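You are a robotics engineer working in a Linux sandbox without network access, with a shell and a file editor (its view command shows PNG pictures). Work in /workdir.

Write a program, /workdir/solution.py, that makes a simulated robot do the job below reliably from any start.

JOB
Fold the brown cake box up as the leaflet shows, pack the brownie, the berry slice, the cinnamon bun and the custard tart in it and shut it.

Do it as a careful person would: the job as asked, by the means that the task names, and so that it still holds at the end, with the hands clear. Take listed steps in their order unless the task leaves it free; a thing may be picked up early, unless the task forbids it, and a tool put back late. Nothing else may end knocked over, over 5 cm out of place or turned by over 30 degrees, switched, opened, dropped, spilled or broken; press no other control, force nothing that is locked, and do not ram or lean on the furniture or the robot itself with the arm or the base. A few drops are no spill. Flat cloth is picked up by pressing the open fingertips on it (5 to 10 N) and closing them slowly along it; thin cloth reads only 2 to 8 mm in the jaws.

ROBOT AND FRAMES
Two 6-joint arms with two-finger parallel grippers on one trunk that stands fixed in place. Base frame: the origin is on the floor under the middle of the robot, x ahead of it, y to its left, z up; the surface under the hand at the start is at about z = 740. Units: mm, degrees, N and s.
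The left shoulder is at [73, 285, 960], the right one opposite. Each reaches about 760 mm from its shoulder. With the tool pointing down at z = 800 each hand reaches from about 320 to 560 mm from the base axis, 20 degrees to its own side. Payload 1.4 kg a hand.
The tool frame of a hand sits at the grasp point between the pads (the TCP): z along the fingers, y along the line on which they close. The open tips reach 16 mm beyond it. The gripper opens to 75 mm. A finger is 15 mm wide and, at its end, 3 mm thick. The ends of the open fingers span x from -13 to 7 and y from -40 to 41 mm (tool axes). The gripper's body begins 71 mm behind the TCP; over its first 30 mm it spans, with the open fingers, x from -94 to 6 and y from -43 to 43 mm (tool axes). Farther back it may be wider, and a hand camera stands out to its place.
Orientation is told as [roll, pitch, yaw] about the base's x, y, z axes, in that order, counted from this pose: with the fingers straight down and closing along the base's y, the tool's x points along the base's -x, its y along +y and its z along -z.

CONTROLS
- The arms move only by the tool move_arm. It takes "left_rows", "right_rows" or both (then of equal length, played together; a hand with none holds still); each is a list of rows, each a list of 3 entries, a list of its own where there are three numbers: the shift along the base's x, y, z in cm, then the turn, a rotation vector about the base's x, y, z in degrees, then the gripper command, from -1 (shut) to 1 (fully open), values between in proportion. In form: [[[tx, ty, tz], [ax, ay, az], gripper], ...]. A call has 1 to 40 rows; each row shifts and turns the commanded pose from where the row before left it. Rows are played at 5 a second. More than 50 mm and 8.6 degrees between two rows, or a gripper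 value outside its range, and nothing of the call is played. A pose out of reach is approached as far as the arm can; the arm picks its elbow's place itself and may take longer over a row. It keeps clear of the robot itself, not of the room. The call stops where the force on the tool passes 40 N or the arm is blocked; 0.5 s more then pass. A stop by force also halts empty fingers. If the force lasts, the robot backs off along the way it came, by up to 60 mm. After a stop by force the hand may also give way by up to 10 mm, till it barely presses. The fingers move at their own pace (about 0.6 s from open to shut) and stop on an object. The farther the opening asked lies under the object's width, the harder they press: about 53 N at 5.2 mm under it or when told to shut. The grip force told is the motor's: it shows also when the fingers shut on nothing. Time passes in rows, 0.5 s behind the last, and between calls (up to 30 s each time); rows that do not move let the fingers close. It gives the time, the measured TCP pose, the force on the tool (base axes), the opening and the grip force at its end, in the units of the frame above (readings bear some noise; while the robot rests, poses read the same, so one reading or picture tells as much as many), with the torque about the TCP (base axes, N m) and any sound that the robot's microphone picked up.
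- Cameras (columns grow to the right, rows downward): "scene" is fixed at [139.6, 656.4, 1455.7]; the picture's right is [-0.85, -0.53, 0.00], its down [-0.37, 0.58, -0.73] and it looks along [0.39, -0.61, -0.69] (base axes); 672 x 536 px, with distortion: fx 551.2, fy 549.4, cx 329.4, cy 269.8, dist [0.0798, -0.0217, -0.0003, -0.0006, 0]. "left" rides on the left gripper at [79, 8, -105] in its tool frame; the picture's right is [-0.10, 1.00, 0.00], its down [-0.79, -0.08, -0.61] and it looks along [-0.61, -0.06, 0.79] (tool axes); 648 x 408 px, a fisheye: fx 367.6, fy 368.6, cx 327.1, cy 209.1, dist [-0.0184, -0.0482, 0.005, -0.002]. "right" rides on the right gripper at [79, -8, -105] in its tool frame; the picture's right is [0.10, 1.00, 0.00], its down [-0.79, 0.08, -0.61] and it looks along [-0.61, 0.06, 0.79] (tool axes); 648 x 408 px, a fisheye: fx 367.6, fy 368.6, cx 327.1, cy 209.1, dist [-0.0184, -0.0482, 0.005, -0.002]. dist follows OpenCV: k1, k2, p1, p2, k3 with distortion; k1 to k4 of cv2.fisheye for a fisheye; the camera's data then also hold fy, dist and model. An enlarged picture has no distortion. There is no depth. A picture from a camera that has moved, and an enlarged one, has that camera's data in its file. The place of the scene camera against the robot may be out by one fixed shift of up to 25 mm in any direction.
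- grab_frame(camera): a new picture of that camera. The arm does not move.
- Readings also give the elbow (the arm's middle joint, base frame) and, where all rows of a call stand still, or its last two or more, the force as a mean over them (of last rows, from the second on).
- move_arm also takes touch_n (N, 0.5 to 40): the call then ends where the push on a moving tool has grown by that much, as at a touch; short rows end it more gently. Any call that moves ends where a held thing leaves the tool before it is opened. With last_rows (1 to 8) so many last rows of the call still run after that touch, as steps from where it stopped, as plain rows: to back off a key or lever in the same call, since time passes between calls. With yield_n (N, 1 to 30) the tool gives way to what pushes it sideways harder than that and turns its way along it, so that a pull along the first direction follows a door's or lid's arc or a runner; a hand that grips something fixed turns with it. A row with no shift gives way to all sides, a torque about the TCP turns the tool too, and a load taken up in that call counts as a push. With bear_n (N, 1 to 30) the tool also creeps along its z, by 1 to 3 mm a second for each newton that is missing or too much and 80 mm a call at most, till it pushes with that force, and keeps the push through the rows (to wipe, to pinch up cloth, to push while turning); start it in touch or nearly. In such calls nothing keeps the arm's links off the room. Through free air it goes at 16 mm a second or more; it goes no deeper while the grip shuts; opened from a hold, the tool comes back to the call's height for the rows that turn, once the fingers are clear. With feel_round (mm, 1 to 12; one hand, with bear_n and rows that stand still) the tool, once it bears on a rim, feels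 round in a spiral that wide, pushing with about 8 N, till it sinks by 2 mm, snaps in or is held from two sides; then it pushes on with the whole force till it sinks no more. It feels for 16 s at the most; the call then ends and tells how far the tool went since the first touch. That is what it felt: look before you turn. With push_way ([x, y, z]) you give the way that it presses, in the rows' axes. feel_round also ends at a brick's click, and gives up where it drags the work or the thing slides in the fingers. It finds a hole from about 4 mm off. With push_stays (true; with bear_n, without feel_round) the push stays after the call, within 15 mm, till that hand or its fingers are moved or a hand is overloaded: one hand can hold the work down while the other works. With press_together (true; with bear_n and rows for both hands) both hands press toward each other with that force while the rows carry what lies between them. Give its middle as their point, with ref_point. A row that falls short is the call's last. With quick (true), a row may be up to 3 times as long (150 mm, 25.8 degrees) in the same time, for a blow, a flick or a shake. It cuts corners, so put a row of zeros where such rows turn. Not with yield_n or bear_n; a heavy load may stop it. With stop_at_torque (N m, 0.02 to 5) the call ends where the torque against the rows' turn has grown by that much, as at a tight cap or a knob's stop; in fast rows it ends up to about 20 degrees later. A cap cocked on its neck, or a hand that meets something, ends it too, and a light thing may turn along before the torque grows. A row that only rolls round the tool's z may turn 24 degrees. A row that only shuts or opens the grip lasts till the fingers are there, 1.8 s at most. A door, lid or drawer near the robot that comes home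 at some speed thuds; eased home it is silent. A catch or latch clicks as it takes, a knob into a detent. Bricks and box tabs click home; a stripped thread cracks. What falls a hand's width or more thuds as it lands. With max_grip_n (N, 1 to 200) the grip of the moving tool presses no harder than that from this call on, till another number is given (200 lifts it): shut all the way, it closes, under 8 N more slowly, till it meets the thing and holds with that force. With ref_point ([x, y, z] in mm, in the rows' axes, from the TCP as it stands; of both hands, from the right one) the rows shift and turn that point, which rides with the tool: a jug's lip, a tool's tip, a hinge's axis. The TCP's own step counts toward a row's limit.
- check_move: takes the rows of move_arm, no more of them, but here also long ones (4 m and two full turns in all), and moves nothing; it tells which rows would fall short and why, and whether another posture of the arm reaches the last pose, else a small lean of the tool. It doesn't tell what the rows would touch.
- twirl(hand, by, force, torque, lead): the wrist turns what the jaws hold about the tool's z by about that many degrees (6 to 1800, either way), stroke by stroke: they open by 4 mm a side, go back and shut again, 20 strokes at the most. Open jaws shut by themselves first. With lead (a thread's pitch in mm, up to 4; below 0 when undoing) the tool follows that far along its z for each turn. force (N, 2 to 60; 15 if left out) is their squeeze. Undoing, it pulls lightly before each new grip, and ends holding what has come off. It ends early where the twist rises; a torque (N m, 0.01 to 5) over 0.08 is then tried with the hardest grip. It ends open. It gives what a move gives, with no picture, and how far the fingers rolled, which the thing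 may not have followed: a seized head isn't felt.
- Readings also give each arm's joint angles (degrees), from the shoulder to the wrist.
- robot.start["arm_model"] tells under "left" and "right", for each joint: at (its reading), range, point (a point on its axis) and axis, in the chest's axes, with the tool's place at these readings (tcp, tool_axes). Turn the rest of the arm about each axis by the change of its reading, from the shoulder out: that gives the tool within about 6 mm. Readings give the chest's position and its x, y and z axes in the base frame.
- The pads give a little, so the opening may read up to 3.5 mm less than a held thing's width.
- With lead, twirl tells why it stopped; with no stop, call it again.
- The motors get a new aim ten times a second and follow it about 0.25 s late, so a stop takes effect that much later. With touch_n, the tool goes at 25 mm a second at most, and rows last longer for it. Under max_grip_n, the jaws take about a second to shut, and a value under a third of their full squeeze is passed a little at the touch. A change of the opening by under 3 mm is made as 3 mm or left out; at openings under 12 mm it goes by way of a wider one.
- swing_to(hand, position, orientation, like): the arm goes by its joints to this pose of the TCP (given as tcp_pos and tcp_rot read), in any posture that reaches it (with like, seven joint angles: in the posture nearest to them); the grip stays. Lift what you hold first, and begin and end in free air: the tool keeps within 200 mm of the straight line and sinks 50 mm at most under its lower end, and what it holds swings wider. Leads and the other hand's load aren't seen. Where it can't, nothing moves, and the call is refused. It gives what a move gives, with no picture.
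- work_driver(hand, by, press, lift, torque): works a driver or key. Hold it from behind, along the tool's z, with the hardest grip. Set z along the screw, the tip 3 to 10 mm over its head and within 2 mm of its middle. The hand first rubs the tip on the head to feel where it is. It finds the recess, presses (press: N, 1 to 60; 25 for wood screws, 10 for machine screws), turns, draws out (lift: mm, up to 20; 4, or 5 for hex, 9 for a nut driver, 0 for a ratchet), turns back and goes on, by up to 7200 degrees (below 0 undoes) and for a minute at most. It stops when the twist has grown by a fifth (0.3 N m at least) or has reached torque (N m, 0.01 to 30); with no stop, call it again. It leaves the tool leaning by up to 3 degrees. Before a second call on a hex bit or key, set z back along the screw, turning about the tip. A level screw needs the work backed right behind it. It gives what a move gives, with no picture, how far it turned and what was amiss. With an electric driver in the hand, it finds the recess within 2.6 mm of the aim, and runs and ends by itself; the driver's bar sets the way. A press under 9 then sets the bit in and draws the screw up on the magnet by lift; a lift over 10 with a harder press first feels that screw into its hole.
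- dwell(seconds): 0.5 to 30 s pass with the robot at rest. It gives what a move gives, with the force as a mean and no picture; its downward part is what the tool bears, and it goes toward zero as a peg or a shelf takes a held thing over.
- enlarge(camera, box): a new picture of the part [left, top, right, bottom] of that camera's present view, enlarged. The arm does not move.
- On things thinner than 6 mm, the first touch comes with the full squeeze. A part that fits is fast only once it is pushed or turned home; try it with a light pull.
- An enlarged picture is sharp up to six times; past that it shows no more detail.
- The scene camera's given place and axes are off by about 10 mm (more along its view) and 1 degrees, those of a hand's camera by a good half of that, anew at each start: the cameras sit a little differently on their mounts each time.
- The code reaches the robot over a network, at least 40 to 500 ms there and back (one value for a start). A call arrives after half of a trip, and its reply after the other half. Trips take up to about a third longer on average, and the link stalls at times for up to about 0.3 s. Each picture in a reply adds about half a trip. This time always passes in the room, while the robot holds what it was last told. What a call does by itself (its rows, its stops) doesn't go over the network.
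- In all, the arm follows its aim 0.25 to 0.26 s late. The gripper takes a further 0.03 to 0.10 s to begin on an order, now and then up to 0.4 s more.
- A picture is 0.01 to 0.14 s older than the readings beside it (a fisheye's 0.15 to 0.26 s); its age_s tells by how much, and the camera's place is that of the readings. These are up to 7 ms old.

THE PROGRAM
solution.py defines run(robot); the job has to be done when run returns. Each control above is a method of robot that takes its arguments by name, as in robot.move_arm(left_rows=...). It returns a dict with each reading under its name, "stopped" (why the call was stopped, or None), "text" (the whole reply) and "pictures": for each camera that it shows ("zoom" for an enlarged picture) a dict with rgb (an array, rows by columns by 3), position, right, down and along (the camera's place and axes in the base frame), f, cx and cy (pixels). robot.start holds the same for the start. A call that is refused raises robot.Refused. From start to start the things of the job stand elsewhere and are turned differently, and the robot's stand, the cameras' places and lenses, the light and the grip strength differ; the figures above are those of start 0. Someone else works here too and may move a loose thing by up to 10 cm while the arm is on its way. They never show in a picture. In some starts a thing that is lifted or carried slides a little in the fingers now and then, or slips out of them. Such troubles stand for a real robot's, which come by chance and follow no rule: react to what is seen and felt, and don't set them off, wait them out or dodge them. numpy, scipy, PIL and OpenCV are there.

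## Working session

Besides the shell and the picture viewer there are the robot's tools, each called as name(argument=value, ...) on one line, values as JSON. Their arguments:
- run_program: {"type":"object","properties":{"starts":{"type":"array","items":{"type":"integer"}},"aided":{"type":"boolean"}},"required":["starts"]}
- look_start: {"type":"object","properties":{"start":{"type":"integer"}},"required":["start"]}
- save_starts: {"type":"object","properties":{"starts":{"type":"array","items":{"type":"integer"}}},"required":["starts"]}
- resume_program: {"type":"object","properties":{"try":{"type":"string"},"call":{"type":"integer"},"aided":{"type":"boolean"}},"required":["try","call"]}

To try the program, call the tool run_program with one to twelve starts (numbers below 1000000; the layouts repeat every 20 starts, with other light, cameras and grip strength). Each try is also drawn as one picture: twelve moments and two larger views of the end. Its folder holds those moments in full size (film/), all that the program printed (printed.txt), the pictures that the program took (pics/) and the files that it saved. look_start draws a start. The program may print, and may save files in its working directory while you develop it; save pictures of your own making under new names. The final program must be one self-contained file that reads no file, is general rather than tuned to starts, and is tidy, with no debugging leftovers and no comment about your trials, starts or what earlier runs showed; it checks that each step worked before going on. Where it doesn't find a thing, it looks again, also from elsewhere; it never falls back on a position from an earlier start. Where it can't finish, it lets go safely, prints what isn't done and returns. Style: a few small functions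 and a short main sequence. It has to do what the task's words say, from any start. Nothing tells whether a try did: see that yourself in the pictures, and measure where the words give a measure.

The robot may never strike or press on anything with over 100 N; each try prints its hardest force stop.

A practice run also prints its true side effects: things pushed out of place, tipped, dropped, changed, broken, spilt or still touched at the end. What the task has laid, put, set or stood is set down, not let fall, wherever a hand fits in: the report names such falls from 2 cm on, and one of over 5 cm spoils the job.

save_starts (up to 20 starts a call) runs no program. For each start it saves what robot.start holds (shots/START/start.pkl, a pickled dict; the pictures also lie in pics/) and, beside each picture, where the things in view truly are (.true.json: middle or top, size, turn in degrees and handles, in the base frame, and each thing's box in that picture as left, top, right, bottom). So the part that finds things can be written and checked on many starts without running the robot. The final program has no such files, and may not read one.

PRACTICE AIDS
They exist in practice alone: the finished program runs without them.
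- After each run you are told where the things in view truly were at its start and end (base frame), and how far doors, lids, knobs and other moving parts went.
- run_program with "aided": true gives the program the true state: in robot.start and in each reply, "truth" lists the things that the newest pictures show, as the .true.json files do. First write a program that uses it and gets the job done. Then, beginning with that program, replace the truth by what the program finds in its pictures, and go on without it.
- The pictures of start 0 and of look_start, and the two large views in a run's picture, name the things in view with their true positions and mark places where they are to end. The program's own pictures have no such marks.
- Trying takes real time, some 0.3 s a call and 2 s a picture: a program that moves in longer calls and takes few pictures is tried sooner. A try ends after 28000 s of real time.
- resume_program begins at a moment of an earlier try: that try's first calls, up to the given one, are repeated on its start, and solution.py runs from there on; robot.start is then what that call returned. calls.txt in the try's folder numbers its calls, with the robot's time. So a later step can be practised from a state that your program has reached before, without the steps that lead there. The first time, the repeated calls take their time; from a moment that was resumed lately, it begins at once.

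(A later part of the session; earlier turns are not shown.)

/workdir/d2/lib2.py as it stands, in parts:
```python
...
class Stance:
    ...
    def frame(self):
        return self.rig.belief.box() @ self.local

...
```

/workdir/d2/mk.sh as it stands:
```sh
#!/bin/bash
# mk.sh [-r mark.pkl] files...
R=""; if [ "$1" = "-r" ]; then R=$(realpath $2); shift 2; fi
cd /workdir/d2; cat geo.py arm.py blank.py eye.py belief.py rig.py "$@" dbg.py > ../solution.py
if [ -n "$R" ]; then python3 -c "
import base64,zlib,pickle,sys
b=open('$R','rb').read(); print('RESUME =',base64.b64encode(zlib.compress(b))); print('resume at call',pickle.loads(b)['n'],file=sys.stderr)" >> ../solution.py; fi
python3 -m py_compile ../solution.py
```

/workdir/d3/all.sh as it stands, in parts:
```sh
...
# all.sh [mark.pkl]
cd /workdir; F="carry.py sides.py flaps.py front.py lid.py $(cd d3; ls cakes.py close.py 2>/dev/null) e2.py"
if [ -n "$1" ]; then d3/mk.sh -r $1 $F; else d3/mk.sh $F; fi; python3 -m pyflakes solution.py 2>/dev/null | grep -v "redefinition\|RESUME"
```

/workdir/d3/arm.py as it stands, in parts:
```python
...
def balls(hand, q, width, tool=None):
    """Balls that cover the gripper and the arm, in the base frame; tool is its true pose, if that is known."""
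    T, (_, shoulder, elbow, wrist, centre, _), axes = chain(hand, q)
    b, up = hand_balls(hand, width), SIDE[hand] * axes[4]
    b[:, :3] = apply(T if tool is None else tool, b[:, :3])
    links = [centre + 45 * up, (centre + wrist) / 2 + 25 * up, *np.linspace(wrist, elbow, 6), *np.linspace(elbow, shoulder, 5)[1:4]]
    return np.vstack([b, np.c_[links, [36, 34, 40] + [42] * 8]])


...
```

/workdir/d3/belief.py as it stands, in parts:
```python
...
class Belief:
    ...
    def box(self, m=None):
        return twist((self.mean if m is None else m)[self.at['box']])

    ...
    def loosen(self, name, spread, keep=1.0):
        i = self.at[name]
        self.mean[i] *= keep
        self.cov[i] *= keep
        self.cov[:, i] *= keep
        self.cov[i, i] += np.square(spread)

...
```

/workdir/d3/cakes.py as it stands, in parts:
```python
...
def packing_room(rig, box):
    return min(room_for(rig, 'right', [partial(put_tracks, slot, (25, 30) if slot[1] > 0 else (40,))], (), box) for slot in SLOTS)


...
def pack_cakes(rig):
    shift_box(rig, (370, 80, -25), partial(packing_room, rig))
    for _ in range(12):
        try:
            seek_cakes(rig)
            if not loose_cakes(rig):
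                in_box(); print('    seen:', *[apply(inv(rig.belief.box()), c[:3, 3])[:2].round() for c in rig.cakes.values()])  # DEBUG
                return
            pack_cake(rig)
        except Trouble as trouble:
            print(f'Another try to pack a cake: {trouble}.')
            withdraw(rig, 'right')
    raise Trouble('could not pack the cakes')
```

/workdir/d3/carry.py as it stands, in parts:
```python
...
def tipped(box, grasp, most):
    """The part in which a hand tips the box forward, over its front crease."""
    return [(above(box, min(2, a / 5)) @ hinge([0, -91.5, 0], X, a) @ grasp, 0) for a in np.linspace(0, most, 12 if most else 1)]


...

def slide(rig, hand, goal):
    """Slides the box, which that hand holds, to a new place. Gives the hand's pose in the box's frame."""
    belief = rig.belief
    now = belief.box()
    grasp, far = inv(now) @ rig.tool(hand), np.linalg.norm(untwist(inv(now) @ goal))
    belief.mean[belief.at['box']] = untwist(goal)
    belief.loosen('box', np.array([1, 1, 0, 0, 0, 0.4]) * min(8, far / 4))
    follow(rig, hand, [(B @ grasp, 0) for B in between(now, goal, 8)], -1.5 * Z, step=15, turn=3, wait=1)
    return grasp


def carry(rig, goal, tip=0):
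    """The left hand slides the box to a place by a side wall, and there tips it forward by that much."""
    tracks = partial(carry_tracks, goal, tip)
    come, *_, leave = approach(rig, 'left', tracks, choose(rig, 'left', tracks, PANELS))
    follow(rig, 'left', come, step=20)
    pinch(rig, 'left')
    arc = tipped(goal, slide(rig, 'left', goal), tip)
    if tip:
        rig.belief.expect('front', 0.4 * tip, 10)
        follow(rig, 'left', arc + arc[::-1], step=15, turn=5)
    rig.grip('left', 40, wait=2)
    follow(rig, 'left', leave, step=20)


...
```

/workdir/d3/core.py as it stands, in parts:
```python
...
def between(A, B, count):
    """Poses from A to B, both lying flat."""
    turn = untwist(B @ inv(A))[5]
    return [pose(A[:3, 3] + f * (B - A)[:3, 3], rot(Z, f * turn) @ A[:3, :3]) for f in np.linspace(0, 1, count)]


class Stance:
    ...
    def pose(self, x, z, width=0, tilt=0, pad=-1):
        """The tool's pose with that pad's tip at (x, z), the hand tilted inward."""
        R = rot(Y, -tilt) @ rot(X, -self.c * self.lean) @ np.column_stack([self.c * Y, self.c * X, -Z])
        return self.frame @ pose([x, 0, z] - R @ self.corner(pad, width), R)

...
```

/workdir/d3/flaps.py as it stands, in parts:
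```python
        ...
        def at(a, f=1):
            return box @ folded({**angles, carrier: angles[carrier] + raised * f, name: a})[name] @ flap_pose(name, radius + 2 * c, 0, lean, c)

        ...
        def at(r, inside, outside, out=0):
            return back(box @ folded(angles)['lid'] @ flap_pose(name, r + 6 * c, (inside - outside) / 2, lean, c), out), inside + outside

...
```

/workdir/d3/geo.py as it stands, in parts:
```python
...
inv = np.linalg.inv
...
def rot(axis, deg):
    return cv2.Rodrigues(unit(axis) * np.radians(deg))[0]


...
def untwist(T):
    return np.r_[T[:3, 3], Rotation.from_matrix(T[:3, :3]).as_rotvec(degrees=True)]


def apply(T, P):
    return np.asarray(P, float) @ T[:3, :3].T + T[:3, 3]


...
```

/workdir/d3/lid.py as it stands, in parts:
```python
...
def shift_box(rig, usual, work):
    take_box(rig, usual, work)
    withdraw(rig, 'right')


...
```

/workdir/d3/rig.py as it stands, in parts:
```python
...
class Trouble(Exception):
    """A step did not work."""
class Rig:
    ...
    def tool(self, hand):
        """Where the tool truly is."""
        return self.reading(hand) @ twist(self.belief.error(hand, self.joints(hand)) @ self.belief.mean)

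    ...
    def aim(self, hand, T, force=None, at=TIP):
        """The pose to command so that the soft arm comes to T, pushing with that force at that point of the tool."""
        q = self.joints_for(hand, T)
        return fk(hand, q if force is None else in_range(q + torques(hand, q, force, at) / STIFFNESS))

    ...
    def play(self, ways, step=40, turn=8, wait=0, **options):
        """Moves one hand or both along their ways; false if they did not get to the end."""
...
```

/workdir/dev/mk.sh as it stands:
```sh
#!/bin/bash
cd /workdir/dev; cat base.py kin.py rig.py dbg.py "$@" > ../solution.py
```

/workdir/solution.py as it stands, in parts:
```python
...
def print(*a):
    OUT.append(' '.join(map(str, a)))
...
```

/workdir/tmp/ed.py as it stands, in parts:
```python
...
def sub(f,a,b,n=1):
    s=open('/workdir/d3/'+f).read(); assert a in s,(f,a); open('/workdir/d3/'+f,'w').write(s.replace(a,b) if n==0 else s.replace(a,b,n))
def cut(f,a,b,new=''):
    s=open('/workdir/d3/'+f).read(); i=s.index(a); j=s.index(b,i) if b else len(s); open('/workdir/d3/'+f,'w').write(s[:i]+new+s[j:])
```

```bash
cd /workdir; cat > tmp/e.py <<'E'
exec(open('tmp/ed.py').read())
sub('arm.py','''    links = [centre + 45 * up,''','''    links = [apply(T, [-88, 0, -115]), centre + 45 * up,''')
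sub('arm.py','[36, 34, 40] + [42] * 8','[22, 36, 34, 40] + [42] * 8')
cut('carry.py','def slide','def carry(','''def slide(rig, hand, goal):
    """Slides the box, which that hand holds, to a new place, or as near as the arm can. Gives the hand's pose in the box's frame."""
    belief, now = rig.belief, rig.belief.box()
    grasp, far = inv(now) @ rig.tool(hand), np.linalg.norm(untwist(inv(now) @ goal))
    if not rig.play({hand: [(rig.aim(hand, B @ grasp, -1.5 * Z), 0) for B in between(now, goal, 8)]}, step=15, turn=3, wait=1):
        got = rig.tool(hand) @ inv(grasp)
        goal = pose([*got[:2, 3], goal[2, 3]], rot(Z, untwist(got)[5]))
    belief.mean[belief.at['box']] = untwist(goal)
    belief.loosen('box', np.array([1, 1, 0, 0, 0, 0.4]) * min(8, far / 4))
    if rig.last['stopped']:
        raise Trouble(f'the {hand} hand ran into something')
    return grasp


''')
sub('carry.py','''    arc = tipped(goal, slide(rig, 'left', goal), tip)
    if tip:
''','''    grasp = slide(rig, 'left', goal)
    arc, leave = tipped(rig.belief.box(), grasp, tip), [(rig.belief.box() @ inv(goal) @ T, width) for T, width in leave]
    if tip:
''')
sub('cakes.py','''    shift_box(rig, (370, 80, -25), partial(packing_room, rig))
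    for _ in range(12):
        try:
''','''    for _ in range(14):
        try:
            if 'right' in rig.busy or packing_room(rig, rig.belief.box()) < 0:
                shift_box(rig, (370, 80, -25), partial(packing_room, rig))
''')
E
python3 tmp/e.py; sed -n 80,140p d3/survey.py; cat d3/sides.py d3/flaps.py d3/front.py; cat d3/all.sh d3/final.sh d3/head.txt
```

```text
    views, found = zip(*table_views(rig))
    if not any(found):
        raise Trouble('the box is not found')
    furnish(rig, views)
    print('edge', rig.table_edge, 'slate', untwist(rig.slate)[[0, 1, 5]], len(rig.leaflet), found, bstr(rig.belief))  # DEBUG


def view_tracks(middle, bearing, box, angles):
    """Looks down past the fingertips at a point of the box; from higher up, the hand has to slant away from its shoulder."""
    at = apply(box, [0, middle, 0])
    axis = np.cross(unit([at[0] - 60, at[1] - 300, 0]), Z)
    for (height, slant), turn in product(((215, 0), (185, 0), (250, 0), (250, 10), (250, 16)), (0, 20, -20, 40, -40)):
        way = box[:3, :3] @ rot(Z, bearing + turn) @ X
        yield (turn, height, slant), [[(hinge(at, axis, slant) @ tool_pose(at + height * (Z - 0.49 * way), -Z, -way), 75)]]


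def glance(rig, tracks, enough, shifted):
    """Looks at the box with the left hand's camera from the end of one of these tracks. False if it is not seen."""
    room, key, _ = roomiest(choices(rig, 'left', tracks), other_arm(rig, 'left'), enough)
    with suppress(Trouble):
        if room > 0:
            go_to(rig, 'left', tracks, key)
            return rig.look('left', shifted)
    return False


def inspect(rig):
    """Looks down on the box, from one side after another, till its place and its creases are known."""
    belief, seen = rig.belief, False
    on_lid = set(belief.unsure()) & set(family('back')) or belief.angles()['lid'] > 15
    for view in ((130, 0), (130, 50), (100, -50)) if on_lid else ((0, -90), (0, 0), (0, 70)):
        seen = glance(rig, partial(view_tracks, *view), 55 if on_lid else 30, 0 if seen else 10) or seen
        for crease, angle in belief.angles().items():
            belief.loosen(crease, 8 * (angle > 10 and not seen))
        if seen and not belief.unsure():
            break
    if not seen:
        belief.loosen('box', [60, 60, 0, 0, 0, 15])
        if not any(found for _, found in table_views(rig)):
            raise Trouble('the box is lost')
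    compare(belief)  # DEBUG


def past(rig, crease, angle):
    return lambda: rig.belief.angles()[crease] > angle and crease not in rig.belief.unsure()


def until(rig, task, done, step, tries=5):
    """Tries a step, and looks at the box after each try, till it is done."""
    for attempt in range(tries):
        if done():
            return
        try:
            step(attempt)
        except Trouble as trouble:
            print(f'Another try to {task}: {trouble}.')
            let_go(rig)
        inspect(rig)
    if not done():
        raise Trouble(f'could not {task}')


# ---------------------------------------------------------------- the side walls

BITE = [[(-30, 85, 75, 0)], [(-18, 3, 75, -2), (-18, 3, 55, 42), (-55, 3, 75, 0), (-55, 3, 30, 42)]]


def side_tracks(rig, s):
    return stances(rig, 'left', ('side', s), (0, -35, 35), (10, 20, 0), BITE)


def behind(angle, r, off=4):
    """The point, in a crease's frame, that lies off the middle of a wall at that angle, on its outer side."""
    c, s = np.cos(np.radians(angle)), np.sin(np.radians(angle))
    return r * c + off * s, 1.5 + r * s - off * c


def nip(hand, width, tilts, push, grip):
    """A small step in which the hand closes and tilts about its inner fingertip, which keeps bearing on the floor."""
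    opening, at = max(width, hand.width() - 6), hand.tip(-1, 6)
    hand.go(*[hand.stop(*at, (hand.width() + opening) / 2 + 6, tilt, force=(-push / 5, -push), opening=opening) for tilt in tilts], max_grip_n=grip)
    TRACE.append('%.0f' % tang(hand.crease))  # DEBUG


def bend(hand, inside, push, steep):
    """Takes the wall by its edge, then, once it can be closed on, by its outer face."""
    for tilts in (range(0, 19, 3), (21, 24, 27), (31, 34), (37, 40), *[(40,)] * 3)[:7 if steep else 3]:
        if hand.width() > 1.1 * inside:
            nip(hand, inside, tilts, push, 12)
    reach, start = -hand.tip()[0], hand.tilt()
    if steep and hand.width() < 1.1 * inside + 12 and reach > 25:
        for angle in (116, 124, 131, 138):
            x, z = np.subtract(behind(angle, 0.66 * reach, 1.5), (-reach, 4))
            if np.hypot(x, z) < hand.width() - 2:
                tilt = np.degrees(np.arctan2(z, x))
                nip(hand, np.hypot(x, z), np.linspace(start, tilt, int(abs(tilt - start) / 3) + 2)[1:], push, 28)
                start = tilt


def bite(rig, s, attempt):
    """One fingertip holds the floor down; the other pad takes a side wall, and the hand tilts and closes."""
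    belief, name, tracks = rig.belief, ('side', s), side_tracks(rig, s)
    make_room(rig, [tracks], family(name))
    key = choose(rig, 'left', tracks, family(name))
    approach(rig, 'left', tracks, key)
    hand, angle = Stance(rig, 'left', belief.box(), name, *key), belief.angles()[name]
    inside, push = min(55, 68 - 51 * np.cos(np.radians(angle - 4))), 22 if angle < 28 else 17
    level = (-1.7, -2.8, -0.6, -3.6)[attempt % 4] if angle < 4 else 0
    T = hand.pose(37.5 - inside, 3 + 0.65 * level, 75, level, 0)
    follow(rig, 'left', [(above(T, 75), 75), (above(T, 8), 75)], step=15, max_grip_n=200)
    rig.settle('left', above(T, 8), 1.5)
    rig.go('left', T, step=4)
    press(rig, 'left', T, -push * Z, hand.corner(0 if angle < 4 else -1, 75), deepest=10)
    TRACE[:] = ['  bite %.0f:' % angle]  # DEBUG
    belief.expect(name, min(angle + 15, 85), 18)
    rig.grip('left', 60, max_grip_n=12, wait=3)
    bend(hand, inside, push, angle > 28)
    print(*TRACE)  # DEBUG
    at, tilt, widths = hand.tip(-1, 6), hand.tilt(), [*np.arange(hand.width(), 75, 8), 75, 75]
    hand.go(*[hand.stop(*at, width + 6, tilt, force=(0, -5), opening=lag) for width, lag in zip(widths[1:], widths)],
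            hand.stop(at[0], 45, 81, tilt, opening=75), hand.stop(*BITE[0][0]), step=20, max_grip_n=200)


TRACE = []  # DEBUG


def crease_tracks(most, box, angles):
    """Pinches the far side wall and lays it well over the floor."""
    for lean, c in product((0, 15, -15, 30), (-1, 1)):
        turn = [(box @ folded({('side', 1): a})['side', 1] @ tool_pose([108, 0, 1.5], rot(Z, lean) @ -X, c * Y), 0) for a in np.linspace(97, most, 9)]
        T = turn[0][0]
        yield (lean, c), ([(back(T, 60), 75), (T, 75)], turn, turn[::-1], [(T, 40), (back(T, 60), 40)])


def crease_far_side(rig, attempt):
    tracks = partial(crease_tracks, 153)
    make_room(rig, [tracks], family(('side', 1)))
    roll_flap(rig, ('side', 1), tracks, 22)


def raise_sides(rig):
    until(rig, 'raise the right side wall', past(rig, ('side', 1), 66), partial(bite, rig, 1), 12)
    until(rig, 'crease the right side wall', past(rig, ('side', 1), 86.5), partial(crease_far_side, rig))
    until(rig, 'raise the left side wall', past(rig, ('side', -1), 71), partial(bite, rig, -1), 12)


# ---------------------------------------------------------------- ears and wings

def flap_pose(name, r, z, lean, c):
    """The tool's pose on the flat blank, pointing along a flap's crease, r out from it and z inward of the card."""
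    _, at, axis, _ = PANELS[name]
    way, station = (-name[1] * X, 120) if name[0] == 'ear' else (-Y, 282)
    out = np.cross(Z, axis)
    return tool_pose([*at, CARD / 2] - station * way + r * out + z * Z, rot(np.cross(way, out), lean) @ way, c * out)


def roll_tracks(name, mosts, box, angles):
    """Pinches a flap, turns it about its crease and back to where it will rest, and lets go."""
    carrier, radius = (('side', name[1]), 46) if name[0] == 'ear' else ('back', 32)
    for most, ahead, raised, lean, c in product(mosts, (12, 30), (0, 20, -15) if carrier == 'back' else (0, -8), (0, -20, 15, -35), (-1, 1)):
        def at(a, f=1):
            return box @ folded({**angles, carrier: angles[carrier] + raised * f, name: a})[name] @ flap_pose(name, radius + 2 * c, 0, lean, c)

        now, rest = angles[name] + ahead, 0.6 * most - 6
        yield (most, ahead, raised, lean, c), (
            [(back(at(now, 0), 50), 62), (at(now, 0), 62)], [(at(a, min(1, i / 6)), 0) for i, a in enumerate(np.linspace(now, most, 13))],
            [(at(a, f), 0) for a, f in zip(np.linspace(most, rest, 7), np.linspace(1, 0, 7))], [(at(rest, 0), 28), (back(at(rest, 0), 50), 28)])


def fork_tracks(name, box, angles):
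    """Straddles the lid, clear of the tuck, and sweeps a wing down on it, going on for the arms' give."""
    for lean, c in product((0, -25, 25), (-1, 1)):
        def at(r, inside, outside, out=0):
            return back(box @ folded(angles)['lid'] @ flap_pose(name, r + 6 * c, (inside - outside) / 2, lean, c), out), inside + outside

        yield (lean, c), ([at(12, 40, 28, 75), at(50, 34, 28, 45), at(50, 30, 28)], [at(18, 32, 28), at(-1, 34, 26), at(-19, 31, 16), at(-34, 22, 11)],
                          [at(-28, 44, 20), at(12, 48, 20), at(37, 48, 20), at(37, 48, 20, 45), at(12, 40, 28, 75)])


def reach_flap(rig, name, tracks):
    """Brings the open left hand to a flap; gives the rest of its track."""
    moving = family(wall_of(name))
    come, *rest = approach(rig, 'left', tracks, choose(rig, 'left', tracks, moving))
    follow(rig, 'left', come, step=20)
    for crease in moving:
        rig.belief.loosen(crease, 12 if PANELS[crease][0] == name else {'back': 7, 'lid': 7, 'tuck': 4.5}.get(crease, 1.5))
    now = rig.belief.angles()[name]
    rig.belief.expect(name, (now + 95) / 2, abs(95 - now) / 4 + 6)
    return rest


def roll_flap(rig, name, tracks, force=0):
    turn, unturn, leave = reach_flap(rig, name, tracks)
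    pinch(rig, 'left')
    follow(rig, 'left', turn[:-3], -min(force, 10) * Z, step=12, turn=6)
    follow(rig, 'left', turn[-3:], -force * Z, step=12, turn=6)
    print('  rolled %.0f w%.1f' % (tang(name), rig.width('left')), rig.push('left').round())  # DEBUG
    follow(rig, 'left', unturn, step=12)
    rig.grip('left', leave[0][1], wait=2)
    follow(rig, 'left', leave, step=20)


def squeeze_flap(rig, name):
    sweep, leave = reach_flap(rig, name, partial(fork_tracks, name))
    follow(rig, 'left', sweep, step=8)
    pinch(rig, 'left', 30)
    print('  squeezed %.0f w%.1f' % (tang(name), rig.width('left')))  # DEBUG
    rig.grip('left', leave[0][1], max_grip_n=200, wait=2)
    follow(rig, 'left', leave, step=15)


def fold_ear(rig, name, attempt):
    tracks = partial(roll_tracks, name, (166,) if rig.belief.angles()[name] > 45 else (166, 120))
    make_room(rig, [tracks], family(wall_of(name)))
    roll_flap(rig, name, tracks, 10)


def fold_ears(rig):
    for name in product(['ear'], (-1, 1), (1, -1)):
        until(rig, 'fold an ear in', past(rig, name, 85), partial(fold_ear, rig, name), 7)


# ---------------------------------------------------------------- the front wall

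ROLL = [[(30, 135, 0, 0), (100, 110, 0, -20), (128, 70, 0, -32)],
        [(116, 20, 0, -35), (96, 10, 0, -35), (82, 30, 0, -42), (58, 60, 40, -50), (28, 80, 66, -48), (0, 86, 66, -45)],
        [(-18, 82, 66, -42), (-30, 68, 59, -32), (-36, 55, 49, -20), (-35, 41, 40, -8), (-28, 29, 31, 0), (-21, 21, 22, 0)],
        [(-28, 8, 30, 3), (-7, 8, 9, -4), (-25, 110, 45, 0)]]
ROLL_PUSH = [(0, 0)] * 4 + [(-3, 0), (-4, 0), (-5, -2), (-5, -4), (-4, -5), (-2, -5), (0, -5), (0, -5)]


def roll_over_tracks(rig):
    return stances(rig, 'right', 'front', (15, 0, 32), (15, 28), ROLL)


def hold_tracks(box, angles):
    """Holds the near side wall upright."""
    for lean, v, c in product((50, 35), (25, 0), (1, -1)):
        flared, upright = (box @ folded({('side', -1): a})['side', -1] @ tool_pose([-116, v, 1.5], rot(Z, -lean) @ X, c * Y) for a in (82, 91))
        yield (lean, v, c), [[(above(flared, 70), 66), (flared, 66)], [(upright, 0)]]


def front_plan(rig, box=None):
    return roomiest_pair(choices(rig, 'left', hold_tracks, family(('side', -1)), box), choices(rig, 'right', roll_over_tracks(rig), PANELS, box))


def sight(rig, hand, tracks, key):
    """Comes along the first part of a track, looking at each of its stops."""
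    for i in range(1, len(approach(rig, hand, tracks, key)[0])):
        follow(rig, hand, [dict(tracks(rig.belief.box(), rig.belief.angles()))[key][0][i]], step=25)
        rig.look(hand, spans=(0,))


def close_wall(hand):
    """The fingers reach down on both sides of the front wall and close its two layers. Gives their thickness."""
    hand.go(hand.stop(1.5, 20, 30, 3, 1), hand.stop(1.5, 8, 30, 3, 1, (0, -2)), step=4, turn=3)
    for width, tilt in ((24, 0), (20, -2), (16, -4), (12, -4), (8, -3), (0, 0)):
        hand.go(hand.stop(1.5, 8, max(width, 9), tilt, 1, opening=width), step=3, turn=3)
    for grip in (25, 12):
        hand.go(hand.stop(-3, hand.tip()[1] - 1, pad=0, force=(0, -grip / 2)), step=3, max_grip_n=grip, wait=3)
    print('  closed w%.1f' % hand.width(), *['%.0f' % tang(c) for c in ('front', 'rim', 'inner', ('side', 1))], tang(('side', -1)))  # DEBUG
    thickness = hand.width()
    hand.go(hand.stop(-3, 22, 45, pad=0), hand.stop(-3, 110, 45, pad=0), step=15, max_grip_n=200)
    return thickness


def seat_tabs(rig, key):
    """Presses on the front wall's rim till both tabs have clicked home."""
    for offset in (key[0], key[0] - 30):
        if rig.clicks < 2:
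            hand = Stance(rig, 'right', rig.belief.box(), 'front', offset, *key[1:])
            hand.go(hand.stop(-6, 85), step=15, wait=2)
            rig.settle('right', hand.pose(-6, 60))
            for push in (6, 12, 20, 26):
                if rig.clicks < 2:
                    hand.go(hand.stop(-6, min(hand.tip()[1], 56), force=(0, -push)), step=4)
            hand.go(hand.stop(-6, 100))


def roll_front(rig):
    """With the left hand holding the box, the right one lifts the front wall and rolls the inner wall over the ears."""
    belief, (left, right) = rig.belief, needs_room(front_plan(rig))
    come, hold = approach(rig, 'left', hold_tracks, left)
    follow(rig, 'left', come, step=20)
    pinch(rig, 'left')
    rig.busy.add('left')
    follow(rig, 'left', hold, -5 * Z, turn=4)
    press(rig, 'left', hold[0][0], -16 * Z)
    belief.expect(('side', -1), 90, 2)
    sight(rig, 'right', roll_over_tracks(rig), right)
    hand, before = Stance(rig, 'right', belief.box(), 'front', *right), belief.angles()
    for crease, angle, spread in (('front', 55, 18), ('rim', 45, 15), ('inner', 50, 20), (('side', -1), 80, 7)):
        belief.expect(crease, angle, spread)
    for key, push in zip(ROLL[1] + ROLL[2], ROLL_PUSH):
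        hand.go(hand.stop(*key, force=push), step=10 if key[0] >= 0 else 8, turn=4)
        TRACE.append('%.0f/%.0f/%.0f' % (tang('front'), tang('rim'), tang('inner')))  # DEBUG
    print(' ', *TRACE[-8:])  # DEBUG
    if close_wall(hand) < 2:
        for crease in ('front', 'rim', 'inner'):
            belief.expect(crease, before[crease], 6)
        raise Trouble('the right hand missed the front wall')
    seat_tabs(rig, right)
    if rig.clicks:
        for crease, angle in (('front', 90), ('rim', 82), ('inner', 98), *[(c, 90) for s in (-1, 1) for c in (('side', s), ('ear', s, -1))]):
            belief.expect(crease, angle, 6 if crease == 'front' else 2)
    withdraw(rig, 'left')


def fold_front(rig, attempt):
    """First tips the box over its front crease, so that the front wall stands off the table."""
    flat = rig.belief.angles()['front'] < 11
    rig.clicks = 0
    if flat or front_plan(rig)[0] < 0 and attempt % 2:
        carry(rig, best_place(rig, (370, 170, 5), lambda box: front_plan(rig, box)[0]), min(44 + 4 * attempt, 52) * flat)
    else:
        roll_front(rig)


def raise_front(rig):
    until(rig, 'fold the front wall', lambda: rig.clicks > 1 and rig.belief.angles()['front'] > 83, partial(fold_front, rig), 7)
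#!/bin/bash
# all.sh [mark.pkl]
cd /workdir; F="carry.py sides.py flaps.py front.py lid.py $(cd d3; ls cakes.py close.py 2>/dev/null) e2.py"
if [ -n "$1" ]; then d3/mk.sh -r $1 $F; else d3/mk.sh $F; fi; python3 -m pyflakes solution.py 2>/dev/null | grep -v "redefinition\|RESUME"
#!/bin/bash
cd /workdir/d3
( cat head.txt; for m in geo arm blank eye belief rig core survey carry sides flaps front lid cakes close main; do cat $m.py; done ) | grep -v '# DEBUG$' | python3 -c "
import sys,re; print(re.sub(r'\n{4,}','\n\n\n',sys.stdin.read()).rstrip())" > /workdir/solution.py
cd /workdir; python3 -m pyflakes solution.py; wc solution.py
"""Folds the cake box from its flat blank as the leaflet shows, packs the four cakes in it and shuts it.

Every picture of a hand camera is fitted with a model of the blank. That keeps up a belief about the box's place, its
crease angles and the arms' own errors. Each step is planned on that belief, looked at afterwards, and repeated till done.
Units: mm, degrees, N. In the box's frame x points to the right side wall, y to the lid and z up.
"""
```

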